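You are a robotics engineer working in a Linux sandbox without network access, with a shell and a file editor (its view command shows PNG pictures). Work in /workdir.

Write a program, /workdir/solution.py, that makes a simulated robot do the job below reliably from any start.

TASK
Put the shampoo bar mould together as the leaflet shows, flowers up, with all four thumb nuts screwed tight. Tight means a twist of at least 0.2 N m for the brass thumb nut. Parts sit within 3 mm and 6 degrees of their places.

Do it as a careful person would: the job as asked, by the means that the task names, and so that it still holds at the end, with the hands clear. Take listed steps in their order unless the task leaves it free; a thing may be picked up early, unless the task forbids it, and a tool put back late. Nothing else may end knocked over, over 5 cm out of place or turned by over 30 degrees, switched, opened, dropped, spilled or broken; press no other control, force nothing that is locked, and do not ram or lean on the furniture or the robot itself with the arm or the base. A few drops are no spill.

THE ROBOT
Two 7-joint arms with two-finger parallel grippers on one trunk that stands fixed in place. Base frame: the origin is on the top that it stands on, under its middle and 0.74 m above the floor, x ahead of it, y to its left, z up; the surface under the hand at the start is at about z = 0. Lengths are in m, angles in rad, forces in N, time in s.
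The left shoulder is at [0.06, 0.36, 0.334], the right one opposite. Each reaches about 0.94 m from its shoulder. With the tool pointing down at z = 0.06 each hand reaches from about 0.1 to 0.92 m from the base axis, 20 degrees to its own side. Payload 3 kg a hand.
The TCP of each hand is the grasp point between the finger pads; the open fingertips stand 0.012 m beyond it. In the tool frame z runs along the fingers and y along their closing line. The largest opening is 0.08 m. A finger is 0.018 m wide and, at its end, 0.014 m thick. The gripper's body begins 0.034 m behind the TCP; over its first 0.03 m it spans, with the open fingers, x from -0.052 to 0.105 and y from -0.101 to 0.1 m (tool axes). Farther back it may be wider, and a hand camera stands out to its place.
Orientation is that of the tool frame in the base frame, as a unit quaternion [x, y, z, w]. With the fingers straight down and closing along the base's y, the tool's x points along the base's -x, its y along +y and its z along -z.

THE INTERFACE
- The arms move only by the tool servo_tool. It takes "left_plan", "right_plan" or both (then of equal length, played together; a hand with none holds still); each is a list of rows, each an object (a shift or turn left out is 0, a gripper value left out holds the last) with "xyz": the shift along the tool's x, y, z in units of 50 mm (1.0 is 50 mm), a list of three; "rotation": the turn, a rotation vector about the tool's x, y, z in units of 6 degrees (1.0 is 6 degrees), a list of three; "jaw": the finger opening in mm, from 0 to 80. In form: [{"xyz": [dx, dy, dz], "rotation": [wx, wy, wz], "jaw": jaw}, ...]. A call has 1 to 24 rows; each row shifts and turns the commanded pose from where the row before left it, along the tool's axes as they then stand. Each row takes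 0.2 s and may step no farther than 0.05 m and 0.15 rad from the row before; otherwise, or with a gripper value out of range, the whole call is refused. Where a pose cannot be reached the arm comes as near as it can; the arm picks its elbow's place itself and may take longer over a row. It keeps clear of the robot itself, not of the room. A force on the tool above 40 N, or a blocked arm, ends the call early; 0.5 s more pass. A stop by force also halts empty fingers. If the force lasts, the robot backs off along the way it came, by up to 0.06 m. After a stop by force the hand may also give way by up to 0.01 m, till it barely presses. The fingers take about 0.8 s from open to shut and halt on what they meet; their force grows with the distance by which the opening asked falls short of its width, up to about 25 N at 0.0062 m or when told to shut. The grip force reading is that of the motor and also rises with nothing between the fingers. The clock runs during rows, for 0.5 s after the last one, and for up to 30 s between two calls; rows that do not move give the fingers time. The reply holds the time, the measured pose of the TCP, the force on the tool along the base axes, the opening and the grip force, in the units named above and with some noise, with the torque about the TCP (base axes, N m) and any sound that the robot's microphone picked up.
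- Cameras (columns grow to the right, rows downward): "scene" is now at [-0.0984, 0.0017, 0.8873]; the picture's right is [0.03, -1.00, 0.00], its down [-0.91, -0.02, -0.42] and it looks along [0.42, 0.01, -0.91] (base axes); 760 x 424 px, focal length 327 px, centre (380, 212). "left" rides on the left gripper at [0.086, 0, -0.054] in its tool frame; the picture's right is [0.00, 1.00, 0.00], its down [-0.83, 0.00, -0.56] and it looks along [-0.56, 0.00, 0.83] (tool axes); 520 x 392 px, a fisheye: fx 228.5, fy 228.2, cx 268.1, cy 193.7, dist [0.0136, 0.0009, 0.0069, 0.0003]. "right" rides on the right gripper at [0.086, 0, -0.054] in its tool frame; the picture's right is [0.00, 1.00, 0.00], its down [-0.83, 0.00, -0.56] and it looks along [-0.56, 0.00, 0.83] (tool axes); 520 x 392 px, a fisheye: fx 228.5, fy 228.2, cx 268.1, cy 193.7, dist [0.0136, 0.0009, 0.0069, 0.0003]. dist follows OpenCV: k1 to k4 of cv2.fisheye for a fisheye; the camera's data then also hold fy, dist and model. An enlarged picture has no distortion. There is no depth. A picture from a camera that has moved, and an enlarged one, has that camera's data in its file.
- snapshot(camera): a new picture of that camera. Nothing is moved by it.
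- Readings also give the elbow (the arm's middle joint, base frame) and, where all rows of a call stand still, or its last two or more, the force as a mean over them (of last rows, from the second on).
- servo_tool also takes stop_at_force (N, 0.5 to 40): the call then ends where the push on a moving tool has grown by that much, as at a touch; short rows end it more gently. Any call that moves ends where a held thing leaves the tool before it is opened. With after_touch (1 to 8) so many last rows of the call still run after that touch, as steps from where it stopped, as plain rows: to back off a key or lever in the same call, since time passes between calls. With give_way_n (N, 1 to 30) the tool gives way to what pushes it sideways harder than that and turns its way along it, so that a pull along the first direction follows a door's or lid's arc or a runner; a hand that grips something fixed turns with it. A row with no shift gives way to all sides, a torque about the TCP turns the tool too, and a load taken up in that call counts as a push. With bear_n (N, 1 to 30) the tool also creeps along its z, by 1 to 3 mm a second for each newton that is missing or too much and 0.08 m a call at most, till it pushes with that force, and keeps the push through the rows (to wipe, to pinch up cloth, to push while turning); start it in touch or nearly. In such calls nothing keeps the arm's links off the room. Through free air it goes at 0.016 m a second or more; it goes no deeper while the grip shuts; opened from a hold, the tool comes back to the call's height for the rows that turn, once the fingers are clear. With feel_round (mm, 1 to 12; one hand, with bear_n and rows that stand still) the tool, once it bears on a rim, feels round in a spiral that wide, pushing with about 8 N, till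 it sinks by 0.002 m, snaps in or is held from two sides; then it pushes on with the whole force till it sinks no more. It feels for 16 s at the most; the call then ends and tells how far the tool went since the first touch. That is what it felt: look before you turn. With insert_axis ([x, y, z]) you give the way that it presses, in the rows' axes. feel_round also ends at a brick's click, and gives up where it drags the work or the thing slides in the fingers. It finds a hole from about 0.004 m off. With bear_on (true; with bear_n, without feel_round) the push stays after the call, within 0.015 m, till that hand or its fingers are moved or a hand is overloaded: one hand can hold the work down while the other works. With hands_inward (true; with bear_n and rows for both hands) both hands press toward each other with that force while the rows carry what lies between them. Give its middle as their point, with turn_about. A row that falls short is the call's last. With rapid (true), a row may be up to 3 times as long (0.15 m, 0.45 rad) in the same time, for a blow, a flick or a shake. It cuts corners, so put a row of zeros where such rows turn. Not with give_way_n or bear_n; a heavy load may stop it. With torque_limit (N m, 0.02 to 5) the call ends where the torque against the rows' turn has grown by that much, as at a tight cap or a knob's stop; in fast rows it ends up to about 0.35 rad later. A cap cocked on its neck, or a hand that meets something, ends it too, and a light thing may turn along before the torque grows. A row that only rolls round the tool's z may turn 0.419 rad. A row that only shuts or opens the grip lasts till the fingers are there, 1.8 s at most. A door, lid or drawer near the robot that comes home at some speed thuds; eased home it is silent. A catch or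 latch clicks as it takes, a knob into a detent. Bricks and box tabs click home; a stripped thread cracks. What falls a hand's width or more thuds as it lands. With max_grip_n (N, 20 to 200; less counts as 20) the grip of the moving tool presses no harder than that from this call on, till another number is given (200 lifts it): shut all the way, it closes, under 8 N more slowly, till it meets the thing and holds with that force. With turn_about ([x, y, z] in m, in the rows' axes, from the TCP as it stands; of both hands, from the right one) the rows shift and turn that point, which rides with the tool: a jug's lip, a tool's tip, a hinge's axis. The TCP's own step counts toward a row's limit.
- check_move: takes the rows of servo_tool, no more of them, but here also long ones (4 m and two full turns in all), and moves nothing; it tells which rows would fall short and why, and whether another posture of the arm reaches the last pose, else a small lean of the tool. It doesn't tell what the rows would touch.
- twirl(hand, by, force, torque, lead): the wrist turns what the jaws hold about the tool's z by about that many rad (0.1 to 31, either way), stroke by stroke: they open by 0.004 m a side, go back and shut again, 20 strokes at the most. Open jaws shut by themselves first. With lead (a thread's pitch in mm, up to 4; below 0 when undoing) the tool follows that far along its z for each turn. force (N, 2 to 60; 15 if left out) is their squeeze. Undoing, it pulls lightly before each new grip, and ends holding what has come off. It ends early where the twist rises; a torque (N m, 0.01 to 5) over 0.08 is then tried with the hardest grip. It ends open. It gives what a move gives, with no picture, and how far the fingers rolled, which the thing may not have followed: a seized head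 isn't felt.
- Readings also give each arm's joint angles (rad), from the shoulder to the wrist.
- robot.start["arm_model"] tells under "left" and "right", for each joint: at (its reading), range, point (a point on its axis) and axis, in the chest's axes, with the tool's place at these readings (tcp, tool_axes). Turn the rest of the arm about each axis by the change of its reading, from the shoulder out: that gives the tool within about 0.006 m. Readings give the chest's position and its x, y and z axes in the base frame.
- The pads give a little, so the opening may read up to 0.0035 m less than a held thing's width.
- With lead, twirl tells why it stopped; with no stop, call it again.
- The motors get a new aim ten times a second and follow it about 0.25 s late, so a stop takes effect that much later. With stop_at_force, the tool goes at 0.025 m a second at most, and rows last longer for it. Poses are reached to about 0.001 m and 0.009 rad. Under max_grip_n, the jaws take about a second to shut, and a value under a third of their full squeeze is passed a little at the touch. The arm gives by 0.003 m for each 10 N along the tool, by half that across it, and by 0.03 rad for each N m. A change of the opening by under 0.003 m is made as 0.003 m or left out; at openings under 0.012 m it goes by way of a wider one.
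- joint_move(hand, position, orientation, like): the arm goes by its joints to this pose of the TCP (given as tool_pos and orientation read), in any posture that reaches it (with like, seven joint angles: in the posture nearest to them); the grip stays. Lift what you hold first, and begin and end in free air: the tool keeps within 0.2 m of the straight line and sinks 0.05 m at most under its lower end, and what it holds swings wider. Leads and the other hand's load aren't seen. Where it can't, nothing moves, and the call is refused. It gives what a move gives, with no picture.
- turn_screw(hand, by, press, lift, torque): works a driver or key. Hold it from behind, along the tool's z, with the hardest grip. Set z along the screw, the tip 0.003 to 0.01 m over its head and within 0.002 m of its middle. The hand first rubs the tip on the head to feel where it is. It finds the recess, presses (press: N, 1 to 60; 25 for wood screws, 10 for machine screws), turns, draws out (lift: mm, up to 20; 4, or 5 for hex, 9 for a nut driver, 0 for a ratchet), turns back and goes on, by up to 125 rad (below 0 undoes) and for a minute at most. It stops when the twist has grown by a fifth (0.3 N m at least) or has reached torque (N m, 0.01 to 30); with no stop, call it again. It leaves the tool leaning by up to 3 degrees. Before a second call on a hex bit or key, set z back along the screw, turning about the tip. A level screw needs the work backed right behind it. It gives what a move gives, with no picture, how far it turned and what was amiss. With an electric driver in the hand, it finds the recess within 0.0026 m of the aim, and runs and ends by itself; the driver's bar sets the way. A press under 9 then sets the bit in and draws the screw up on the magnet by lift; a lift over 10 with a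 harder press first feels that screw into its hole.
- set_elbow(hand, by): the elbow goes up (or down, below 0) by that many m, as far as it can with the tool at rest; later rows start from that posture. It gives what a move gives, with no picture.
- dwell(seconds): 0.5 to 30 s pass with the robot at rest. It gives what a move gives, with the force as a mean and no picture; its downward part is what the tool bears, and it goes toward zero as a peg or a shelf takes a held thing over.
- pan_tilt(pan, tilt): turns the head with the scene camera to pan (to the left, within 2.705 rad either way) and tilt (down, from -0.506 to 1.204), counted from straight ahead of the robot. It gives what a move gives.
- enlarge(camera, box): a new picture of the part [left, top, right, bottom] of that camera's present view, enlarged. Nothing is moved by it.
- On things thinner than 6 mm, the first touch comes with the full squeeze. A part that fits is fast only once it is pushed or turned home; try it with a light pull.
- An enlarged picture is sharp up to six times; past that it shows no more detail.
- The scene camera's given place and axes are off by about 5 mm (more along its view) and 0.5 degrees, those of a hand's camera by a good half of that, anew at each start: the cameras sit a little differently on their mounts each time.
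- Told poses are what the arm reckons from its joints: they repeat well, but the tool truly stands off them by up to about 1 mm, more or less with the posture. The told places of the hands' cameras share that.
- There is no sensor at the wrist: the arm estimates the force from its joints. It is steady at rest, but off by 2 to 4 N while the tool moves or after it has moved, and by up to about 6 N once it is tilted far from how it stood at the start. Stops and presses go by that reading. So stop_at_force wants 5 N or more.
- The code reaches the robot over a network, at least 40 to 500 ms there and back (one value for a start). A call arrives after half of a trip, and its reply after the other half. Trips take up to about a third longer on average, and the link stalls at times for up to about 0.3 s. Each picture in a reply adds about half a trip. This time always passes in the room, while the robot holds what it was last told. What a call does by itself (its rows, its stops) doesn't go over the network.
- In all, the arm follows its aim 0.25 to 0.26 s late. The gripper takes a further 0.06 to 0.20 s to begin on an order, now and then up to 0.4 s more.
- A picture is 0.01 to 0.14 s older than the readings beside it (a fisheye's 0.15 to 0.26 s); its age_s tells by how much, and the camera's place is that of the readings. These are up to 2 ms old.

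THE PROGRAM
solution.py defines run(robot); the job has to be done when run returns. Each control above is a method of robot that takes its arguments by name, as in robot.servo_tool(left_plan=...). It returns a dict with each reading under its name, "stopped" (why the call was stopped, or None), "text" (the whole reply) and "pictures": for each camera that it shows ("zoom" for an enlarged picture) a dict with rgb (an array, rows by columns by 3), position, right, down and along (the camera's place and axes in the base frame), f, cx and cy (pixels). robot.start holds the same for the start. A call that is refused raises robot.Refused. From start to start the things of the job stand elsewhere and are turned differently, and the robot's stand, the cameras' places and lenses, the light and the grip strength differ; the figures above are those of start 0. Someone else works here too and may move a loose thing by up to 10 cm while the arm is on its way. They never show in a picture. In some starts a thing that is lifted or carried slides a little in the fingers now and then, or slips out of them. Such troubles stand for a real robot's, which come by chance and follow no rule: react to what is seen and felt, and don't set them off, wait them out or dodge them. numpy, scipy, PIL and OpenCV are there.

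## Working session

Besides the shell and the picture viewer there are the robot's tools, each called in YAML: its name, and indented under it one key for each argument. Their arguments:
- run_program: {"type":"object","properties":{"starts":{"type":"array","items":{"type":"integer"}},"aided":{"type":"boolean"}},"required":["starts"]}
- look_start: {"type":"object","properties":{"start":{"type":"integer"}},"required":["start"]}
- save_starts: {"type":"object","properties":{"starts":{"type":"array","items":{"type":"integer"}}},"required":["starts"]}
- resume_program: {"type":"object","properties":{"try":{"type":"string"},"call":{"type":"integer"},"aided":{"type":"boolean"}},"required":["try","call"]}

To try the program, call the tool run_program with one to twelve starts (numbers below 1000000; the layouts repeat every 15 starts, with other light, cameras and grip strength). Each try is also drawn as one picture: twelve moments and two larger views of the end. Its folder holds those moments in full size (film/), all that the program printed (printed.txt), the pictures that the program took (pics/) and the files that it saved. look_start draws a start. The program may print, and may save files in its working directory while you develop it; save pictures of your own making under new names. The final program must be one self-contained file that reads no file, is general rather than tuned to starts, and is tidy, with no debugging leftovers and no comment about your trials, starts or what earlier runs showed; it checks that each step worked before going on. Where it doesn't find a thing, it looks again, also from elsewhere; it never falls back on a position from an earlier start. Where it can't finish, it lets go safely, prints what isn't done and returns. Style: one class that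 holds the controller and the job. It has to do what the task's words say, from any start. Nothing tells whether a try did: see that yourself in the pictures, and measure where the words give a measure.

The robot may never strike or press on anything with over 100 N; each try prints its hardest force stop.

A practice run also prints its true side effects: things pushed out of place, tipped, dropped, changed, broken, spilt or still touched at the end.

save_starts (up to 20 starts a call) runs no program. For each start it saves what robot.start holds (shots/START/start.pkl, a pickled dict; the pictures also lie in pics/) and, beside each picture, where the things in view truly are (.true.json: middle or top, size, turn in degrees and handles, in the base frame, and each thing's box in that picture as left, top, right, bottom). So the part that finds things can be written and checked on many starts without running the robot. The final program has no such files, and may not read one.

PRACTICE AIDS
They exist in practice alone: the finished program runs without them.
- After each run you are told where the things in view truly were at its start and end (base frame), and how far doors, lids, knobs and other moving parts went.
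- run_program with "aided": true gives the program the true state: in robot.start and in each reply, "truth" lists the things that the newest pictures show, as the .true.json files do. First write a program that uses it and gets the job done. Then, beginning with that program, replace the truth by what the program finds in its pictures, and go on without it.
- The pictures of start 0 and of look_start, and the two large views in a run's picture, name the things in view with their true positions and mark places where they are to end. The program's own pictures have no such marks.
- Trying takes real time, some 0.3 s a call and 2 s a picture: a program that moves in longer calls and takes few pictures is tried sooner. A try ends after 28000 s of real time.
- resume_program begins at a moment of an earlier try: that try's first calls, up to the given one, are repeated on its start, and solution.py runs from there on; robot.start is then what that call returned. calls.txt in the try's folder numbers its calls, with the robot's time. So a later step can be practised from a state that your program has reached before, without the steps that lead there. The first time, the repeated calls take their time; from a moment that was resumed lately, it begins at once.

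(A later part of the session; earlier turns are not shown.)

```bash
cd /workdir && for r in 144 136; do echo == $r; grep -n "SURVEY\|short divider" runs/019_start$r/log.txt | sed 's/  */ /g' | cut -c1-200 | head -32; done
```

```text
== 144
39: fit#26 v11,12,13,14 find_parts short divider [ 433.8 -205.3 8.2 -0. 0.1 -0.4] d [-4.2 2.7 -0. -0.4 0.1 -0. ] sup 0.71 sure 0.46 n 159 truth-est [-5.9 0.2 0.3] yaw 0.0 tilt 0
40: fit#27 v11,12,13,14 find_parts short divider [ 428.6 -205.3 8.2 -0. 0.1 -0.4] d [-5.3 -0. -0. -0. 0. -0. ] sup 0.84 sure 0.75 n 160 truth-est [-0.6 0.2 0.3] yaw 0.0 tilt 0
41: fit#28 v11,12,13,14 find_parts short divider [ 438.3 -252.3 8.2 0.1 -0.1 -0.1] d [ 2.3 3.7 -0. -0.1 -0.1 0.1] sup 0.67 sure 0.46 n 161 truth-est [-10.3 0.2 0.3] yaw -0.1 tilt 0
42: fit#29 v11,12,13,14 find_parts short divider [ 423.1 -252.3 8.2 0. -0.1 -0.2] d [-15.2 -0. -0. -0. -0. -0. ] sup 0.70 sure 0.44 n 162 truth-est [4.9 0.2 0.3] yaw -0.0 tilt 0
43: fit#30 v11,12,13,14 find_parts short divider [ 374.7 -205.1 8.2 -0.1 0. -0.2] d [ 2.7 2.9 -0. -0.2 0. -0.1] sup 0.31 sure 0.25 n 163 truth-est [53.3 0.1 0.3] yaw 0.1 tilt 0
44: fit#31 v11,12,13,14 find_parts short divider [ 497.4 -205.4 8.2 179.7 0. 0.3] d [ 6.8 -4.3 -0. 0.3 0. 2.7] sup 0.34 sure 0.25 n 138 truth-est [-69.4 0.3 0.3] yaw 0.3 tilt 0
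45: fit#32 v11,12,13,14 find_parts short divider [424.5 -89.2 8.2 0.1 -0. -0. ] d [-1.5 4.8 -0. -0. -0. 0.1] sup 0.83 sure 0.55 n 56 truth-est [ 3.5 -115.8 0.3] yaw -0.1 tilt 0
46: fit#33 v11,12,13,14 find_parts short divider [400.8 -89.2 8.2 0.1 -0. -0. ] d [-23.8 0. -0. -0. -0. -0. ] sup 0.80 sure 0.61 n 59 truth-est [ 27.2 -115.8 0.3] yaw -0.1 tilt 0
47: fit#34 v11,12,13,14 find_parts short divider [ 308.3 -170.2 8.2 90.1 0. -0. ] d [-0.2 3.7 -0. -0. 0. 0.1] sup 0.51 sure 0.42 n 236 truth-est [119.7 -34.8 0.3] yaw 89.9 tilt 0
48: fit#35 v11,12,13,14 find_parts short divider [ 308.3 -170.2 8.2 90.1 0. -0. ] d [-0. 0. -0. -0. 0. 0.] sup 0.51 sure 0.42 n 236 truth-est [119.7 -34.8 0.3] yaw 89.9 tilt 0
49: fit#36 v11,12,13,14 find_parts short divider [397.5 429.1 8.2 -0.4 0. 0. ] d [-0.5 -8.9 -0. 0. 0. -0.4] sup 0.14 sure 0.08 n 18 truth-est [ 30.4 -634.1 0.3] yaw 0.4 tilt 0
50: fit#37 v11,12,13,14 find_parts short divider [ 495.8 -252.2 8.2 -180. 0. 0.1] d [ 6.4 -5.4 -0. 0.1 0. 3. ] sup 0.35 sure 0.23 n 156 truth-est [-67.8 0.2 0.3] yaw -0.0 tilt 0
51: fit#38 v11,12,13,14 find_parts short divider [ 27.8 36.5 -0. 168.8 0. -0. ] d [10. 1.6 -0. -0. 0. 0.8] sup 0.37 sure 0.28 n 107 truth-est [ 400.2 -241.5 8.5] yaw 11.2 tilt 0
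52: fit#39 v11,12,13,14 find_parts short divider [ 373.8 -252.3 8.2 0.2 -0. -0.1] d [ 4. 3.5 0. -0.1 -0. -2.8] sup 0.37 sure 0.25 n 202 truth-est [54.2 0.3 0.3] yaw -0.2 tilt 0
53: fit#40 v11,12,13,14 find_parts short divider [504.2 -96.7 8.2 90.1 0. -0. ] d [ 9.3 -6.2 0. -0. 0. 0.1] sup 0.52 sure 0.42 n 140 truth-est [ -76.2 -108.3 0.3] yaw 89.9 tilt 0
54: fit#41 v11,12,13,14 find_parts short divider [504.2 -96.7 8.2 90.1 0. -0. ] d [ 0.1 -0. 0. -0. 0. -0. ] sup 0.52 sure 0.42 n 140 truth-est [ -76.2 -108.3 0.3] yaw 89.9 tilt 0
55: fit#42 v11,12,13,14 find_parts short divider [-10.5 49.8 -0. 157.4 0. -0. ] d [-0.6 6.7 -0. -0. 0. 4.4] sup 0.41 sure 0.36 n 82 truth-est [ 438.5 -254.8 8.5] yaw 22.6 tilt 0
58: fit#43 v15,16 find_parts short divider [ 82.8 534. -0. 118.4 -0. 0. ] d [-1.3 -2.4 -0. 0. -0. 1.4] sup 0.07 sure 0.07 n 92 truth-est [ 345.2 -739. 8.5] yaw 61.6 tilt 0
59: fit#44 v15,16 find_parts short divider [ 300.5 -122.7 8.2 90.1 -0. 0. ] d [ 5.3 -0.5 -0. 0. -0. 0.1] sup 0.59 sure 0.41 n 140 truth-est [127.5 -82.3 0.3] yaw 89.9 tilt 0
60: fit#45 v15,16 find_parts short divider [ 300.5 -104.7 8.2 90.1 -0. 0. ] d [18. 0. -0. -0. -0. -0.] sup 0.49 sure 0.27 n 145 truth-est [ 127.5 -100.3 0.3] yaw 89.9 tilt 0
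61: fit#46 v15,16 find_parts short divider [103.3 538.3 -0.1 138.8 -0. -0. ] d [-3.3 2.1 -0.1 -0. -0. -2.2] sup 0.06 sure 0.05 n 116 truth-est [ 324.7 -743.3 8.6] yaw 41.2 tilt 0
62: fit#47 v15,16 find_parts short divider [ 401.9 -251.9 8. 0. -0. -0.6] d [-5.7 8.4 -0.2 -0.6 -0. -3. ] sup 0.53 sure 0.30 n 179 truth-est [26.1 -0.3 0.5] yaw -0.0 tilt 0
63: fit#48 v15,16 find_parts short divider [ 394.7 -251.9 8. 0. -0. -0.7] d [-7.2 -0. -0. -0. 0. 0. ] sup 0.50 sure 0.31 n 192 truth-est [33.3 -0.3 0.5] yaw -0.0 tilt 0
64: fit#49 v15,16 find_parts short divider [168.8 414.6 -0. 108.1 -0. 0. ] d [-1.5 -0.3 -0. 0. -0. 0.1] sup 0.15 sure 0.11 n 47 truth-est [ 259.2 -619.6 8.5] yaw 71.9 tilt 0
65: fit#50 v15,16 find_parts short divider [141.9 472.5 -0. 111.8 -0. 0. ] d [-2.3 3.4 -0. 0. -0. -2.2] sup 0.12 sure 0.12 n 78 truth-est [ 286.1 -677.5 8.5] yaw 68.2 tilt 0
66: fit#51 v15,16 find_parts short divider [276.6 195.6 8.2 0.9 -0. 0. ] d [ -1.4 -10.4 -0. 0. -0. 0.9] sup 0.43 sure 0.22 n 129 truth-est [ 151.4 -400.6 0.3] yaw -0.9 tilt 0
67: fit#52 v15,16 find_parts short divider [196.7 355.9 4. 109.7 4.3 -11.4] d [ 0.6 -3.7 0.1 -0.8 0.3 -0.9] sup 0.11 sure 0.10 n 133 truth-est [ 235. -560.9 4.9] yaw 70.3 tilt 0
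68: fit#53 v15,16 find_parts short divider [355.8 200.8 8.2 0.8 -0. 0. ] d [ 3.8 -7.2 -0. 0. -0. 0.8] sup 0.47 sure 0.45 n 145 truth-est [ 72.2 -405.8 0.3] yaw -0.8 tilt 0
69: fit#54 v15,16 find_parts short divider [ 300.7 -190.7 8.2 90.2 0. -0. ] d [ 1.3 -0.7 -0. -0. 0. 0.2] sup 0.39 sure 0.28 n 148 truth-est [127.3 -14.3 0.3] yaw 89.8 tilt 0
70: fit#55 v15,16 find_parts short divider [ 380.7 -228.2 8.1 150.5 0. -0. ] d [13.6 -6.2 -0.1 -0. 0. -2.5] sup 0.16 sure 0.17 n 203 truth-est [47.3 23.3 0.4] yaw 29.5 tilt 0
71: fit#56 v15,16 find_parts short divider [188.4 397.9 3.3 120.2 2.6 -6.7] d [-7.2 -0.4 -0.5 0.3 -1.4 0.4] sup 0.19 sure 0.16 n 42 truth-est [ 241.8 -602.6 5.3] yaw 59.8 tilt 0
75: fit#57 v17,18 find_parts short divider [110.2 518.8 -0.1 143.8 -0. -0. ] d [-7.5 5.8 -0.1 -0. -0. 2.8] sup 0.06 sure 0.05 n 126 truth-est [ 317.8 -723.7 8.6] yaw 36.2 tilt 0
== 136
52: fit#39 v11,12,13,14 find_parts short divider [ 437.2 -206.8 8.2 -0.2 -0. -0.3] d [ 1.2 3.2 0. -0.3 -0. -0.2] sup 0.74 sure 0.55 n 158 truth-est [-9.2 1.7 0.3] yaw 0.2 tilt 0
53: fit#40 v11,12,13,14 find_parts short divider [ 427.3 -206.8 8.2 -0.2 -0. -0.4] d [-9.9 -0. -0. -0. 0. 0. ] sup 0.89 sure 0.82 n 159 truth-est [0.7 1.7 0.3] yaw 0.2 tilt 0
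54: fit#41 v11,12,13,14 find_parts short divider [ 437.9 -253.9 8.2 -0.2 -0.1 -0.2] d [ 1.9 4.1 0. -0.2 -0.1 -0.2] sup 0.75 sure 0.55 n 160 truth-est [-9.9 1.9 0.3] yaw 0.2 tilt 0
55: fit#42 v11,12,13,14 find_parts short divider [ 427.5 -253.9 8.2 -0.2 -0.1 -0.2] d [-10.4 -0. -0. -0. -0. -0. ] sup 0.87 sure 0.78 n 161 truth-est [0.6 1.8 0.3] yaw 0.2 tilt 0
90:SURVEY missing []
103: short divider [ 427.3 -206.8 8.2 -0.2 -0. -0.4] truth-est [0.7 1.7 0.3] yaw 0.2 tilt 0
104: short divider [ 427.5 -253.9 8.2 -0.2 -0.1 -0.2] truth-est [0.6 1.8 0.3] yaw 0.2 tilt 0
146: fit#85 v29 measure_loose short divider [ 427.5 -205.3 8.1 0.2 -0.1 -0.3] d [ 0.2 1.3 -0.1 -0.3 -0.1 0.3] sup 0.81 sure 0.65 n 120 truth-est [0.6 0.3 0.4] yaw -0.2 tilt 0
147: fit#86 v29 measure_loose short divider [ 427.5 -205.4 8.1 0.2 -0.1 -0.3] d [ 0. -0. -0. -0. -0. 0.] sup 0.81 sure 0.64 n 120 truth-est [0.5 0.3 0.4] yaw -0.2 tilt 0
179: fit#114 v31,32,33,34 find_parts short divider [ 437.2 -206.8 8.2 -0.2 -0. -0.4] d [ 1.2 3.2 0. -0.4 -0. -0.2] sup 0.72 sure 0.53 n 158 truth-est [-9.2 1.7 0.3] yaw 0.2 tilt 0
180: fit#115 v31,32,33,34 find_parts short divider [ 427.3 -206.8 8.2 -0.2 -0. -0.4] d [-9.9 -0. -0. -0. 0. 0. ] sup 0.87 sure 0.82 n 159 truth-est [0.7 1.7 0.3] yaw 0.2 tilt 0
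181: fit#116 v31,32,33,34 find_parts short divider [ 427.5 -253.9 8.2 -0.2 -0.1 -0.2] d [-8.5 2.1 -0. -0.2 -0.1 -0.2] sup 0.87 sure 0.77 n 161 truth-est [0.5 1.8 0.3] yaw 0.2 tilt 0
182:SURVEY missing []
194: short divider [ 427.3 -206.8 8.2 -0.2 -0. -0.4] truth-est [0.7 1.7 0.3] yaw 0.2 tilt 0
195: short divider [ 427.5 -253.9 8.2 -0.2 -0.1 -0.2] truth-est [0.5 1.8 0.3] yaw 0.2 tilt 0
425:TAKE short divider [ 427.3 -206.8 8.2 -0.2 -0. -0.4] right grip [27. 0. 29. 0. 0. 0.] roll 0 cost 3.7 open 18/18 drop 0.0 goal [281.5 138.1 38. 6.4 0.1 0. ]
429: fit#222 v78 measure_loose short divider [ 427.7 -205.3 8.2 -0.2 0.1 0.4] d [ 0.4 1.3 -0. 0.4 0.1 0. ] sup 0.96 sure 0.96 n 151 truth-est [0.3 0.5 0.3] yaw 0.2 tilt 0
431: fit#224 v78 measure_loose short divider [ 427.7 -252.7 8.1 -0.2 -0. -0.2] d [ 0.2 1.1 -0.1 -0.2 -0. 0. ] sup 0.83 sure 0.82 n 158 truth-est [0.3 0.6 0.4] yaw 0.2 tilt 0
433: fit#225 v79 measure_loose short divider [ 427.9 -209.4 8.2 -0.2 0. 0. ] d [ 0.2 -4. -0. 0. 0. 0. ] sup 0.46 sure 0.25 n 120 truth-est [0.1 4.5 0.3] yaw 0.2 tilt 0
434: fit#226 v79 measure_loose short divider [ 426.9 -209.4 8.2 -0.1 0. 0. ] d [-1.1 -0. 0. 0. -0. 0. ] sup 0.43 sure 0.25 n 121 truth-est [1.1 4.4 0.3] yaw 0.1 tilt 0
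435:MISHAP the short divider isn't where it was [([0.428, -0.205, 0.026], 0.0, 0), ([0.428, -0.252, 0.026], 0.0, 0)]
455: fit#244 v80,81,82,83 find_parts short divider [ 437.1 -206.8 8.2 -0.3 -0. -0.4] d [ 1.1 3.2 0. -0.4 -0. -0.3] sup 0.71 sure 0.53 n 158 truth-est [-9.1 1.7 0.3] yaw 0.3 tilt 0
456: fit#245 v80,81,82,83 find_parts short divider [ 427.5 -206.8 8.2 -0.2 -0. -0.4] d [-9.5 0. -0. -0. 0. 0. ] sup 0.85 sure 0.79 n 159 truth-est [0.5 1.7 0.3] yaw 0.2 tilt 0
457: fit#246 v80,81,82,83 find_parts short divider [ 427.7 -253.9 8.2 -0.2 -0.1 -0.2] d [-8.3 2.1 -0. -0.2 -0.1 -0.2] sup 0.88 sure 0.76 n 161 truth-est [0.3 1.8 0.3] yaw 0.2 tilt 0
458:SURVEY missing []
464: short divider [ 427.5 -206.8 8.2 -0.2 -0. -0.4] truth-est [0.5 1.7 0.3] yaw 0.2 tilt 0
465: short divider [ 427.7 -253.9 8.2 -0.2 -0.1 -0.2] truth-est [0.3 1.8 0.3] yaw 0.2 tilt 0
467:TAKE short divider [ 427.5 -206.8 8.2 -0.2 -0. -0.4] right grip [27. 0. 29. 0. 0. 0.] roll 0 cost 3.7 open 18/18 drop 0.0 goal [281.3 138.1 37.7 6.4 0.1 -0. ]
470: fit#247 v84 measure_loose short divider [ 427.6 -205.5 8.2 -0.2 0.1 0.3] d [0. 1.2 0. 0.3 0.1 0. ] sup 0.96 sure 0.95 n 154 truth-est [0.4 0.6 0.3] yaw 0.2 tilt 0
472: fit#249 v84 measure_loose short divider [ 427.5 -252.6 8. -0.2 -0. -0.3] d [-0.2 1.2 -0.2 -0.3 -0. -0. ] sup 0.84 sure 0.83 n 159 truth-est [0.6 0.5 0.5] yaw 0.2 tilt 0
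474: fit#250 v85 measure_loose short divider [ 427.3 -205.7 8.1 -0.2 0.1 -0. ] d [-0.3 -0.1 -0.1 -0. 0.1 0. ] sup 0.77 sure 0.79 n 82 truth-est [0.7 0.7 0.4] yaw 0.2 tilt 0
482: fit#252 v86 measure_held short divider [281.2 138. 180.4 6.4 -0.5 0.1] d [ 0. -0.2 0.6 0. -0.4 0.2] sup 0.93 sure 0.88 n 66 truth-est [-0.1 1. 1.1] yaw 0.6 tilt 0
```

```bash
cd /workdir; ls; wc -l src/*.py; cat build.sh; ls runs | tail -20
```

```text
build.sh
dev.py
kin.py
lib0.py
mont.py
pics
plantest.py
rect.py
runs
shots
show.py
solution.py
src
start0
t1.py
t10.py
t11.py
t12.py
t13.py
t14.py
t15.py
t16.py
t17.py
t18.py
t19.py
t2.py
t20.py
t21.py
t22.py
t23.py
t24.py
t25.py
t26.py
t27.py
t3.py
t4.py
t5.py
t6.py
t7.py
t8.py
t9.py
tmp
  131 src/a_geometry.py
  168 src/b_shapes.py
  212 src/c_edges.py
  191 src/d_search.py
  140 src/e_arm.py
  810 src/m_job.py
  121 src/y_log.py
 1773 total
#!/bin/bash
# build.sh log|final|extra.py [state.pkl]
cd /workdir
case $1 in
 log) cat src/[a-x]_*.py src/y_log.py > solution.py;;
 final) cat src/[a-x]_*.py > solution.py;;
 *) cat src/[a-x]_*.py src/y_log.py $1 > solution.py
    [ -n "$2" ] && python -c "
import base64,zlib,sys
print('BLOB = %r' % base64.b64encode(zlib.compress(open('$2','rb').read())).decode())" >> solution.py;;
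esac
python -c "import ast;ast.parse(open('solution.py').read())" && wc -l solution.py
014_start119
015_start0
016_start0
017_start0
018_start120
018_start121
018_start122
018_start124
018_start126
018_start128
018_start129
018_start134
019_start135
019_start136
019_start138
019_start139
019_start141
019_start143
019_start144
019_start149
```

```bash
cd /workdir; sed -n 1,520p src/m_job.py
```

```text
# ---------------------------------------------------------------- the controller and the job

TRAVEL_HEIGHT = 0.21
MIDDLE = np.array([0.33, 0, 0.3])
LOOKOUTS = [
    Record(at=(0.27, 0, 0.25), yaw=-180, xs=[(20, 400)], ys=[(-300, 30), (-30, 300)]),
    Record(at=(0.42, 0.37, 0.365), yaw=-100, xs=[(0, 330), (290, 600)], ys=[(-100, 280), (240, 560)]),
]
HOVER = 0.06
NEAR = 0.025
DITHERS = np.array([(0, 0, 0), (0.8, 0.5, 0), (-0.8, -0.5, 0), (0.8, -0.5, 0), (-0.8, 0.5, 0)]) * MM
THREAD_PITCH = 1 * MM
ROLL_STEP = 0.415
NUT_OPENING = 34 * MM
SLACK = 0.8 * MM
TIGHT = 0.24
ATTEMPTS = 6


class MouldAssembler:
    """Moves the arms, keeps track of the parts and does the leaflet's steps in their order.

    A step that goes wrong raises RuntimeError; the hand then withdraws, the bench is surveyed
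    anew and the step is planned again from what is seen.
    """

    def __init__(self, robot):
        self.robot, self.reading = robot, robot.start
        self.arms = {hand: make_arm(robot.start, hand) for hand in HANDS}
        self.body = {hand: joined([HEAD_POST, parked_boxes(self.arms[other(hand)], 0.02)])
                     for hand in HANDS}
        self.head_error = np.eye(4)
        self.working = None
        self.held = None
        self.room = None
        self.base = None
        self.holders = joined([])
        self.loose = []
        self.fitted = 0
        self.refused = []

    # ------------------------------------------------------------ moving

    def call(self, control, **arguments):
        try:
            reply = getattr(self.robot, control)(**arguments)
        except self.robot.Refused as refusal:
            self.reading = self.robot.dwell(seconds=0.5)
            for hand in HANDS:
                self.arms[hand].aim = self.tool(hand)
            raise RuntimeError(f"{control} was refused: {refusal}") from refusal
        if "left_tool_pos" in reply:
            self.reading = reply
        return reply

    def tool(self, hand):
        turn = Rotation.from_quat(self.reading[hand + "_orientation"]).as_matrix()
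        return pose_of(turn.T, self.reading[hand + "_tool_pos"])

    def opening(self, hand):
        return self.reading[hand + "_grip_width"]

    def angles(self, hand):
        return np.array(self.reading[hand + "_joint angles"])

    def servo(self, hand, rows, **options):
        """Play some rows. Tells whether nothing stopped them."""
        return not self.call("servo_tool", **{hand + "_plan": rows}, **options)["stopped"]

    def slide(self, hand, target, step=0.04, rest=0, jaw=None, **options):
        """Move in a straight line, then stand for some rows. Tells whether the hand got there.

        The rows count from the pose last commanded, so that the servo's errors don't add up.
        """
        arm = self.arms[hand]
        start, move = arm.aim, inverse(arm.aim) @ target
        shift, turn = move[:3, 3], Rotation.from_matrix(move[:3, :3]).as_rotvec()
        count = min(int(max(np.linalg.norm(shift) / step, np.linalg.norm(turn) / 0.12)) + 1, 24 - rest)
        rows = [{"xyz": (Rotation.from_rotvec(-turn * index / count).apply(shift)
                         / count / 0.05).tolist(), "rotation": (turn / count / (6 * DEG)).tolist()}
                for index in range(count)] + still_rows(rest)
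        if jaw is not None:
            rows[0].update(jaw_row(jaw))
        free = self.servo(hand, rows, **options)
        if not free:
            done = (inverse(start) @ self.tool(hand))[:3, 3] @ shift / (shift @ shift + 1e-6)
            target = nudged(start, done * np.r_[shift, turn], start[:3, :3], start[:3, 3])
        arrived = apart(self.tool(hand), target, 0.08) < 6 * MM
        arm.aim = target if arrived else self.tool(hand)
        return arrived and free

    def reach(self, hand, target, **options):
        """Slide to a pose that has to be reached."""
        if not self.slide(hand, target, **options):
            self.refused.append((hand, target))
            raise RuntimeError("the hand was held up on its way")

    def overhead(self, hand, tool):
        """A pose at travelling height over this one, moved clear of the robot if need be, or None."""
        arm = self.arms[hand]
        rise = max(TRAVEL_HEIGHT - tool[2, 3], 0) * UP
        ways = unit(np.array([tool[:3, 3] - arm.points[1], MIDDLE - tool[:3, 3], -tool[:3, 2]]) * [1, 1, 0])
        for aside in [0 * UP] + [length * way for length in (0.03, 0.06, 0.1, 0.14) for way in ways]:
            pose = shifted(tool, rise + aside)
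            angles = posture(arm, pose)
            if angles is not None and min(
                    gap(joined([placed(PALM, pose), limbs(arm, angles)]), self.body[hand]),
                    gap(placed(PALM, pose), arm.pedestal)) > 5 * MM:
                return pose
        return None

    def swing(self, hand, end):
        """Go by the joints through free air, by way of the bench's middle where that is clearer."""
        arm, obstacles = self.arms[hand], self.obstacles(hand)
        load = joined([PALM, fingers(self.opening(hand)), self.held_boxes(hand, np.eye(4))])
        start, middle = self.angles(hand), posture(arm, frame(MIDDLE, -arm.side * 50 * DEG) @ DOWNWARD)
        middle[6] = (start[6] + end[6]) / 2

        def room(route):
            return min(gap(placed(load, forward(arm, angles)[0]), obstacles)
                       for first, last in zip([start] + route, route)
                       for angles in np.linspace(first, last, 10)[1:-1])

        for angles in max([[end], [middle, end]], key=room):
            pose = forward(arm, angles)[0]
            reply = self.call("joint_move", hand=hand, position=pose[:3, 3].tolist(),
                              orientation=Rotation.from_matrix(pose[:3, :3]).as_quat().tolist(),
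                              like=angles.tolist())
            arm.aim = self.tool(hand) if reply["stopped"] else pose
            if reply["stopped"]:
                raise RuntimeError("the arm was held up on its way")

    def rise(self, hand):
        aim = self.arms[hand].aim
        if aim[2, 3] < TRAVEL_HEIGHT - 0.02:
            above = self.overhead(hand, aim)
            self.reach(hand, shifted(aim, 0.08 * UP) if above is None else above, step=0.045)

    def park(self, hand):
        arm = self.arms[hand]
        rest = forward(arm, REST)[0]
        if apart(self.tool(hand), rest, 0.05) > 0.02:
            self.rise(hand)
            try:
                self.swing(hand, REST)
            except RuntimeError:
                self.slide(hand, shifted(arm.aim, 0.1 * unit((rest - arm.aim)[:3, 3])))
                self.swing(hand, REST)

    def travel(self, hand, target):
        """Bring the hand over the target at travelling height, with the other arm out of the way."""
        above = self.overhead(hand, target)
        if above is None:
            raise RuntimeError("a pose is out of reach")
        self.park(other(hand))
        self.working = hand
        self.rise(hand)
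        try:
            self.swing(hand, posture(self.arms[hand], above))
        except RuntimeError:
            self.refused.append((hand, target))
            raise

    # ------------------------------------------------------------ what is where

    def mould(self):
        """The base and what is fitted to it, as (shape, pose on the base)."""
        return [(SHAPES["base"], np.eye(4))] + [(SHAPES[seat.kind], seat.pose)
                                                for seat in SEATS[:self.fitted]]

    def mould_boxes(self):
        if self.base is None:
            return joined([])
        return joined(placed(form.boxes, self.base @ at) for form, at in self.mould())

    def loose_boxes(self, without=None):
        return joined(boxes_of(part) for part in self.loose if part is not without)

    def carries(self, hand):
        return self.held is not None and self.held.hand == hand

    def held_boxes(self, hand, tool):
        return placed(boxes_of(self.held), tool) if self.carries(hand) else joined([])

    def obstacles(self, hand, without=None):
        """What stands in this hand's way once the other arm is parked; the bench is left out."""
        return joined([self.body[hand], self.holders, self.mould_boxes(), self.loose_boxes(without)]
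                      + ([self.room.fixtures] if self.room else []))

    def missing(self, kind):
        """How many parts of a kind are still needed and not known of."""
        known = self.loose + ([self.held] if self.held else [])
        return (sum(seat.kind == kind for seat in SEATS[self.fitted:])
                - sum(part.kind == kind for part in known))

    def proud(self, seat, pose):
        """How high a part at this pose stands over its seat, at its higher end."""
        ends = np.outer([-0.5, 0.5], SHAPES[seat.kind].size * [1, 0, 0])
        return apply(inverse(self.base @ seat.pose) @ pose, ends)[:, 2].max()

    # ------------------------------------------------------------ looking

    def enlarge(self, camera, lens, boxes):
        pixels = project(lens, corners(boxes).reshape(-1, 3))
        low = np.clip(pixels.min(0), 0, lens.size - 40)
        high = np.clip(pixels.max(0), low + 40, lens.size)
        box = [int(value) for value in (*low, *high)]
        return make_view(self.call("enlarge", camera=camera, box=box)["pictures"]["zoom"])

    def look(self, hand, at=None):
        """A view from a hand's camera, enlarged round some boxes if they are given."""
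        arm = self.arms[hand]
        if at is None:
            view = make_view(self.call("snapshot", camera=hand)["pictures"][hand])
        else:
            view = self.enlarge(hand, changed(arm.lens, pose=self.tool(hand) @ arm.camera), at)
        view.tool = self.tool(hand)
        view.tool[:3, :3] = view.pose[:3, :3] @ arm.camera[:3, :3].T
        view.pose = view.tool @ arm.camera @ arm.mount
        view.screens = placed(joined([fingers(self.opening(hand)), PALM[:2]]), view.tool, MM)
        return view

    def head_sight(self):
        """The whole bench as the head sees it, with the arms out of the way."""
        for hand in sorted(HANDS, key=lambda hand: hand != self.working):
            self.park(hand)
        lens = make_lens(self.call("snapshot", camera="scene")["pictures"]["scene"])
        views = [self.enlarge("scene", lens, blocks([(*x, *y, 0, 0)]))
                 for x in ((-20, 330), (290, 640)) for y in ((-560, 70), (30, 660))]
        return make_sight([changed(view, pose=inverse(self.head_error) @ view.pose) for view in views])

    def hand_sight(self, hand, lookout):
        """A stretch of the bench as a hand sees it. Lookouts are mirrored for the right hand."""
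        side = self.arms[hand].side
        self.travel(hand, frame(lookout.at * np.array([1, side, 1]), side * lookout.yaw * DEG) @ DOWNWARD)
        self.servo(hand, [jaw_row(WIDE_OPEN)])
        return make_sight([self.look(hand, blocks([(*x, *side * np.array(y), 0, 0)]))
                           for x in lookout.xs for y in lookout.ys])

    def find_base(self, sight):
        """Look for the base where it was last seen, then anywhere, turned as little as may be."""
        def near(pose):
            return fit(sight.views, self.mould(), on_mat(pose), spread(5, 0.4, 0.2, 2))

        known = self.base is not None
        found = known and near(self.base)
        if not found or sureness(found) < 0.6:
            before = heading(self.base) if known else 0
            fits = [near(frame(pose[:3, 3], before + wrap(heading(pose) - before, np.pi)))
                    for pose in likely_places(sight, "base", 4, joined([]))]
            found = max(fits, key=sureness, default=None)
        if not found or sureness(found) < 0.5:
            raise RuntimeError("the base isn't seen")
        self.base = found.pose

    def admit(self, part):
        """Count a part among the loose ones if one is missing and nothing else is in its place."""
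        others = joined([self.loose_boxes(), self.mould_boxes()])
        if self.missing(part.kind) > 0 and gap(boxes_of(part), others) > -3 * MM:
            self.loose.append(part)

    def find_parts(self, sight):
        for kind in KINDS:
            if not self.missing(kind):
                continue
            alike = [boxes_of(part) for part in self.loose if PAINT[part.kind] == PAINT[kind]]
            alike.append(self.mould_boxes() if PAINT[kind] != "brass" else joined([]))
            if PAINT[kind] == "pale":
                alike += [self.room.leaflet] + [placed(parked_boxes(arm, 0), np.eye(4), 0.015)
                                                for arm in self.arms.values()]
            for pose in likely_places(sight, kind, 12, joined(alike)):
                if not self.missing(kind):
                    break
                found = fit_resting(sight.views, SHAPES[kind], pose, self.room.mat, 5,
                                    [self.loose_boxes(), self.mould_boxes()])
                if sureness(found) > 0.58 and paint_share(sight, kind, found.pose) > 0.5:
                    self.admit(Record(kind=kind, pose=found.pose))

    def survey(self, sight):
        """Find the base and the loose parts anew; the hands look for what the head doesn't see."""
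        self.find_base(sight)
        remembered, self.loose = self.loose, []
        self.find_parts(sight)
        for part in remembered:
            self.admit(part)
        for lookout, hand in itertools.product(LOOKOUTS, HANDS[::-1]):
            if any(self.missing(kind) for kind in KINDS) and not self.carries(hand):
                self.find_parts(self.hand_sight(hand, lookout))

    def calibrate(self, hand):
        """Learn how the hand's camera sits on its mount from views of the base at several turns."""
        arm, views = self.arms[hand], []
        arm.mount = np.eye(4)
        offset = (self.base[:3, 3] - arm.points[1]) * [1, 1, 0]
        place = arm.points[1] * [1, 1, 0] + unit(offset) * max(np.linalg.norm(offset), 0.34)
        for turn in (-130, -40, 50):
            yaw = np.arctan2(offset[1], offset[0]) + arm.side * turn * DEG
            self.travel(hand, frame(place + TRAVEL_HEIGHT * UP, yaw) @ DOWNWARD)
            views.append(self.look(hand, placed(SHAPES["base"].boxes, self.base, 0.025)))
        rough = fit(views, self.mould(), self.base, spread(10, 0.5, 0.2, 2))
        found = fit_mount(views, self.mould(), on_mat(rough.pose))
        if found.agreement < 0.7 or found.support < 0.5:
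            raise RuntimeError("the base isn't seen as it should be")
        arm.mount, self.base = found.mount, found.pose

    def measure_base(self, hand, view, doubt):
        found = fit([view], self.mould(), on_mat(self.base), spread(doubt, 0.5, 0.1, doubt / 4),
                    [self.loose_boxes(), self.held_boxes(hand, view.tool)], rough=doubt > 1)
        if found.support < 0.5:
            raise RuntimeError("the base isn't where it was")
        self.base = found.pose

    def measure_loose(self, view, part, across):
        """Correct the pose of a part that lies about. Tells whether it was seen there."""
        screens = [self.loose_boxes(part), self.mould_boxes(), self.holders]
        form = SHAPES[part.kind]
        if part.pose[2, 3] > 2 * MAT * MM:
            found = fit([view], [(form, np.eye(4))], part.pose, spread(2, 2, 2, 1), screens)
        else:
            found = fit_resting([view], form, part.pose, self.room.mat, across, screens)
        if sureness(found) > 0.45:
            part.pose = found.pose
        return sureness(found) > 0.45

    def measure_held(self, view):
        """Find how the part sits between the fingers: as it was gripped, unless it has slid."""
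        held, thin = self.held, SHAPES[self.held.kind].size[1] < 15 * MM
        firm, slid = (fit([view], [(SHAPES[held.kind], np.eye(4))], view.tool @ held.gripped,
                          np.array([3 * MM, 0.4 * MM, give * MM, 0.4 * DEG, give * DEG, 0.4 * DEG]),
                          [self.mould_boxes()], view.tool[:3, :3]) for give in (0.5 if thin else 1.5, 4))
        found = slid if slid.support > firm.support + 0.08 else firm
        if found.support < 0.4:
            raise RuntimeError(f"the {held.kind} isn't seen in the hand")
        held.pose = inverse(view.tool) @ found.pose
        if found is slid:
            held.gripped = held.pose

    def measure_seated(self, hand, seat, doubt):
        """The pose of the part in a seat, which its guides hold in place but for its height."""
        view = self.look(hand)
        self.measure_base(hand, view, doubt)
        others = joined(placed(form.boxes, self.base @ at) for form, at in self.mould()
                        if at is not seat.pose)
        start = self.base @ shifted(seat.pose, seat.proud / 2.5 * UP)
        found = fit([view], [(SHAPES[seat.kind], np.eye(4))], start, spread(0.4, 3, 1, 0.3), [others])
        if found.support < 0.4:
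            raise RuntimeError(f"the {seat.kind} isn't seen in its place")
        return found.pose

    # ------------------------------------------------------------ planning

    def hand_room(self, tool, opening, obstacles):
        """The least distance between the hand and the obstacles; below 0 if it meets the bench."""
        boxes = joined([placed(fingers(opening), tool), placed(PALM, tool, 1.5 * MM)])
        return gap(boxes, obstacles, 0.008) if gap(boxes, self.room.bench, 0.002) > MM else -1.0

    def was_refused(self, hand, tool):
        return any(hand == tried and np.abs(tool - pose)[:3, :3].max() < 0.15
                   and np.abs(tool - pose)[:2, 3].max() < 0.012 + 0.06 * np.abs(tool[:2, 2]).max()
                   for tried, pose in self.refused)

    def approach(self, hand, tool, way, kind, obstacles):
        """How the hand can come to a pose and leave it along a way, and at what cost, or None."""
        arm, width = self.arms[hand], SHAPES[kind].size[1]
        openings = [max(width + 2 * play * MM, 12 * MM) for play in (2.5, 4.5, 7)]
        near = joined([obstacles, arm.pedestal])
        if self.hand_room(tool, openings[0], near) < 0.7 * MM or self.was_refused(hand, tool):
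            return None
        hover = shifted(tool, HOVER * way)
        postures = [posture(arm, tool)]
        above = None if postures[0] is None else self.overhead(hand, hover)
        if above is None:
            return None
        postures += [posture(arm, hover), posture(arm, above)]
        if postures[1] is None:
            return None
        room, opening = max((min(self.hand_room(tool, opening, near), (opening - width) / 2), opening)
                            for opening in openings)
        elbow_room = min(gap(joined([limbs(arm, angles), placed(PALM[-2:], pose)]), obstacles, 0.04)
                         for angles, pose in zip(postures, (tool, hover, above)))
        if min(elbow_room, self.hand_room(shifted(tool, 0.02 * way), opening, near),
               self.hand_room(hover, opening + 8 * MM, near),
               self.hand_room(above, opening, near)) < 0.7 * MM:
            return None
        _, _, swivel, bend, twist, _, _ = postures[0]
        strain = abs(swivel) + abs(twist) + 2 * max(bend - 2.85, 1.1 - bend, 0)
        return Record(tool=tool, way=way, opening=opening, hover=hover,
                      cost=0.6 * (7 - room / MM) + 0.12 * (40 - elbow_room / MM) + strain)

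    def pick_up(self, hand, part, grip, obstacles):
        pinch = apply(part.pose, grip.pose[:3, 3])
        gripping = part.pose @ grip.pose
        tool = nudged(gripping, np.r_[0, 0, 0, grip.roll, 0, 0], gripping[:3, :3], pinch)
        on_base = np.all(np.abs(apply(inverse(self.base), pinch)[:2]) < SHAPES["base"].size[:2] / 2)
        return self.approach(hand, tool, UP if on_base else -tool[:3, 2], part.kind, obstacles)

    def set_down(self, hand, kind, goal, hold, obstacles, drop=0.0):
        """The approach that brings a part to the goal, given the tool's pose in the part."""
        for height in np.arange(0, drop + 0.1 * MM, 0.5 * MM):
            tool = shifted(goal @ hold, height * UP)
            if gap(placed(fingers(SHAPES[kind].size[1] + 5 * MM), tool), obstacles, 2 * MM) > MM:
                found = self.approach(hand, tool, UP, kind, obstacles)
                return found and changed(found, height=height, cost=found.cost + height / MM / 3)
        return None

    def picks(self, part, ways, obstacles):
        """The hands and grips that can take the part, the plainest grip first."""
        if part is self.held:
            yield Record(hand=part.hand, part=part, grip=Record(pose=inverse(part.pose), cost=0), cost=0)
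            return
        for grip, hand in itertools.product(ways, HANDS):
            pick = self.pick_up(hand, part, grip, obstacles[hand])
            if pick:
                yield Record(hand=hand, part=part, grip=grip, pick=pick,
                             cost=grip.cost + pick.cost + 1.5 * (hand != self.working))

    def plan(self, picks, goals, obstacles, drop=0.0):
        """The best of the picks for taking their part to one of the goal poses, or None."""
        best = None
        for start in picks:
            if best and start.grip.cost >= min(best.cost, best.grip.cost + 4):
                break
            for goal in goals:
                put = (not best or start.cost < best.cost) and self.set_down(
                    start.hand, start.part.kind, goal, start.grip.pose, obstacles[start.hand], drop)
                if put and (not best or start.cost + put.cost < best.cost):
                    best = changed(start, put=put, goal=goal, cost=start.cost + put.cost)
        return best

    def plan_fitting(self, part, seat, obstacles):
        if part is not self.held and tilt_of(part.pose) > 8 * DEG:
            return None
        nut = seat.kind == "thumb nut"
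        goals = [self.base @ seat.pose @ frame(yaw=turn * DEG)
                 for turn in range(0, 360, 90 if nut else 180)]
        ways = [grip for grip in grips(part.kind)
                if abs(grip.offset) < 45 * MM and not (nut and (grip.pitch or grip.roll))]
        return self.plan(self.picks(part, ways, obstacles), goals, obstacles, seat.drop)

    def free_spots(self, kind, obstacles):
        """Poses on the mat where a part has room, the roomiest first."""
        mat, form = self.room.mat, SHAPES[kind]
        spots = []
        for x, y, turn in itertools.product(np.arange(-0.13, 0.14, 0.04), np.arange(-0.36, 0.37, 0.04),
                                            (0,) if kind == "thumb nut" else (0, 45, 90, 135)):
            pose = frame([x, y, MAT * MM], turn * DEG)
            if np.all(np.abs(corners(placed(form.boxes, pose))[..., :2]) < mat.half - 5 * MM):
                room = gap(placed(form.boxes, mat.pose @ pose), obstacles, 0.06)
                if room > 0.02:
                    spots.append((0.05 * abs(y) - room, mat.pose @ pose))
        return [pose for _, pose in sorted(spots, key=lambda spot: spot[0])]

    def plan_staging(self, part, seat, obstacles):
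        """A move that sets the part down on a free spot, from where it can be fitted.

        A nut that lies tipped may be set down tipped, as it settles by itself.
        """
        picks = sorted(itertools.islice(self.picks(part, grips(part.kind), obstacles), 48),
                       key=lambda pick: pick.cost)
        picks = picks[:8] + picks[8::4]
        nut, leans = part.kind == "thumb nut", [np.eye(4)]
        if nut and part is not self.held and tilt_of(part.pose) > 8 * DEG:
            leans.append(grounded(SHAPES[part.kind], inverse(on_mat(part.pose)) @ part.pose))
        stands = [frame(yaw=turn * DEG) @ lean for lean in leans for turn in range(0, 360, 45 if nut else 180)]
        for spot in self.free_spots(part.kind, obstacles["left"])[:40] if picks else ():
            plan = self.plan(picks, [spot @ stand for stand in stands], obstacles)
            if plan and (seat is None
                         or self.plan_fitting(Record(kind=part.kind, pose=spot), seat, obstacles)):
                return plan
        return None

    def choose(self, seat):
        """The next move toward filling a seat, and whether it ends in that seat."""
        parts = [self.held] if self.held else [part for part in self.loose if part.kind == seat.kind]
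        scenes = [(part, {hand: self.obstacles(hand, part) for hand in HANDS}) for part in parts]
        plans = list(filter(None, (self.plan_fitting(part, seat, around) for part, around in scenes)))
        if plans:
            return min(plans, key=lambda plan: plan.cost), True
        plan = next(filter(None, (self.plan_staging(part, seat, around) for part, around in scenes)), None)
        if not plan:
            self.refused = []
            raise RuntimeError(f"no {seat.kind} is found that can be taken")
        return plan, False

    def plan_turning(self, seat):
        """The hand that can sweep farthest round a nut, its first pose and how many steps it has."""
        centre, sweeps = self.nut_centre(seat), []
        for hand, arm in self.arms.items():
            obstacles, offset = self.obstacles(hand), centre - arm.points[1]
            middle = np.arctan2(offset[1], offset[0]) + arm.side * (arm.low[6] + arm.high[6]) / 2
            yaws = middle - ROLL_STEP * np.arange(-5, 6)
            ways = [self.approach(hand, frame(centre, yaw) @ DOWNWARD, UP, seat.kind, obstacles)
                    for yaw in yaws]
            for _, run in itertools.groupby(zip(yaws, ways), key=lambda pair: pair[1] is None):
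                run = [(yaw, way.cost) for yaw, way in run if way]
                if len(run) > 2:
                    cost = max(cost for _, cost in run) - 3 * len(run) + 1.5 * (hand != self.working)
                    sweeps.append(Record(hand=hand, yaw=run[0][0], steps=len(run) - 1, cost=cost))
        if not sweeps:
            self.refused = []
            raise RuntimeError("no hand has room to turn a thumb nut")
        return min(sweeps, key=lambda sweep: sweep.cost)

    # ------------------------------------------------------------ handling

    def holding(self):
        width = SHAPES[self.held.kind].size[1]
        return max(width - 4.5 * MM, 0.5 * MM) < self.opening(self.held.hand) < width + 2 * MM

    def check_grip(self):
        if not self.holding():
            raise RuntimeError(f"the {self.held.kind} isn't in the fingers")

    def close_in(self, plan):
        """Bring the open fingers near the part, looking until it stays where it is seen."""
        hand, part, pick = plan.hand, plan.part, plan.pick
        self.travel(hand, pick.hover)
        self.reach(hand, pick.hover, jaw=pick.opening + 8 * MM, rest=1)
        for look in range(4):
            view = self.look(hand)
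```

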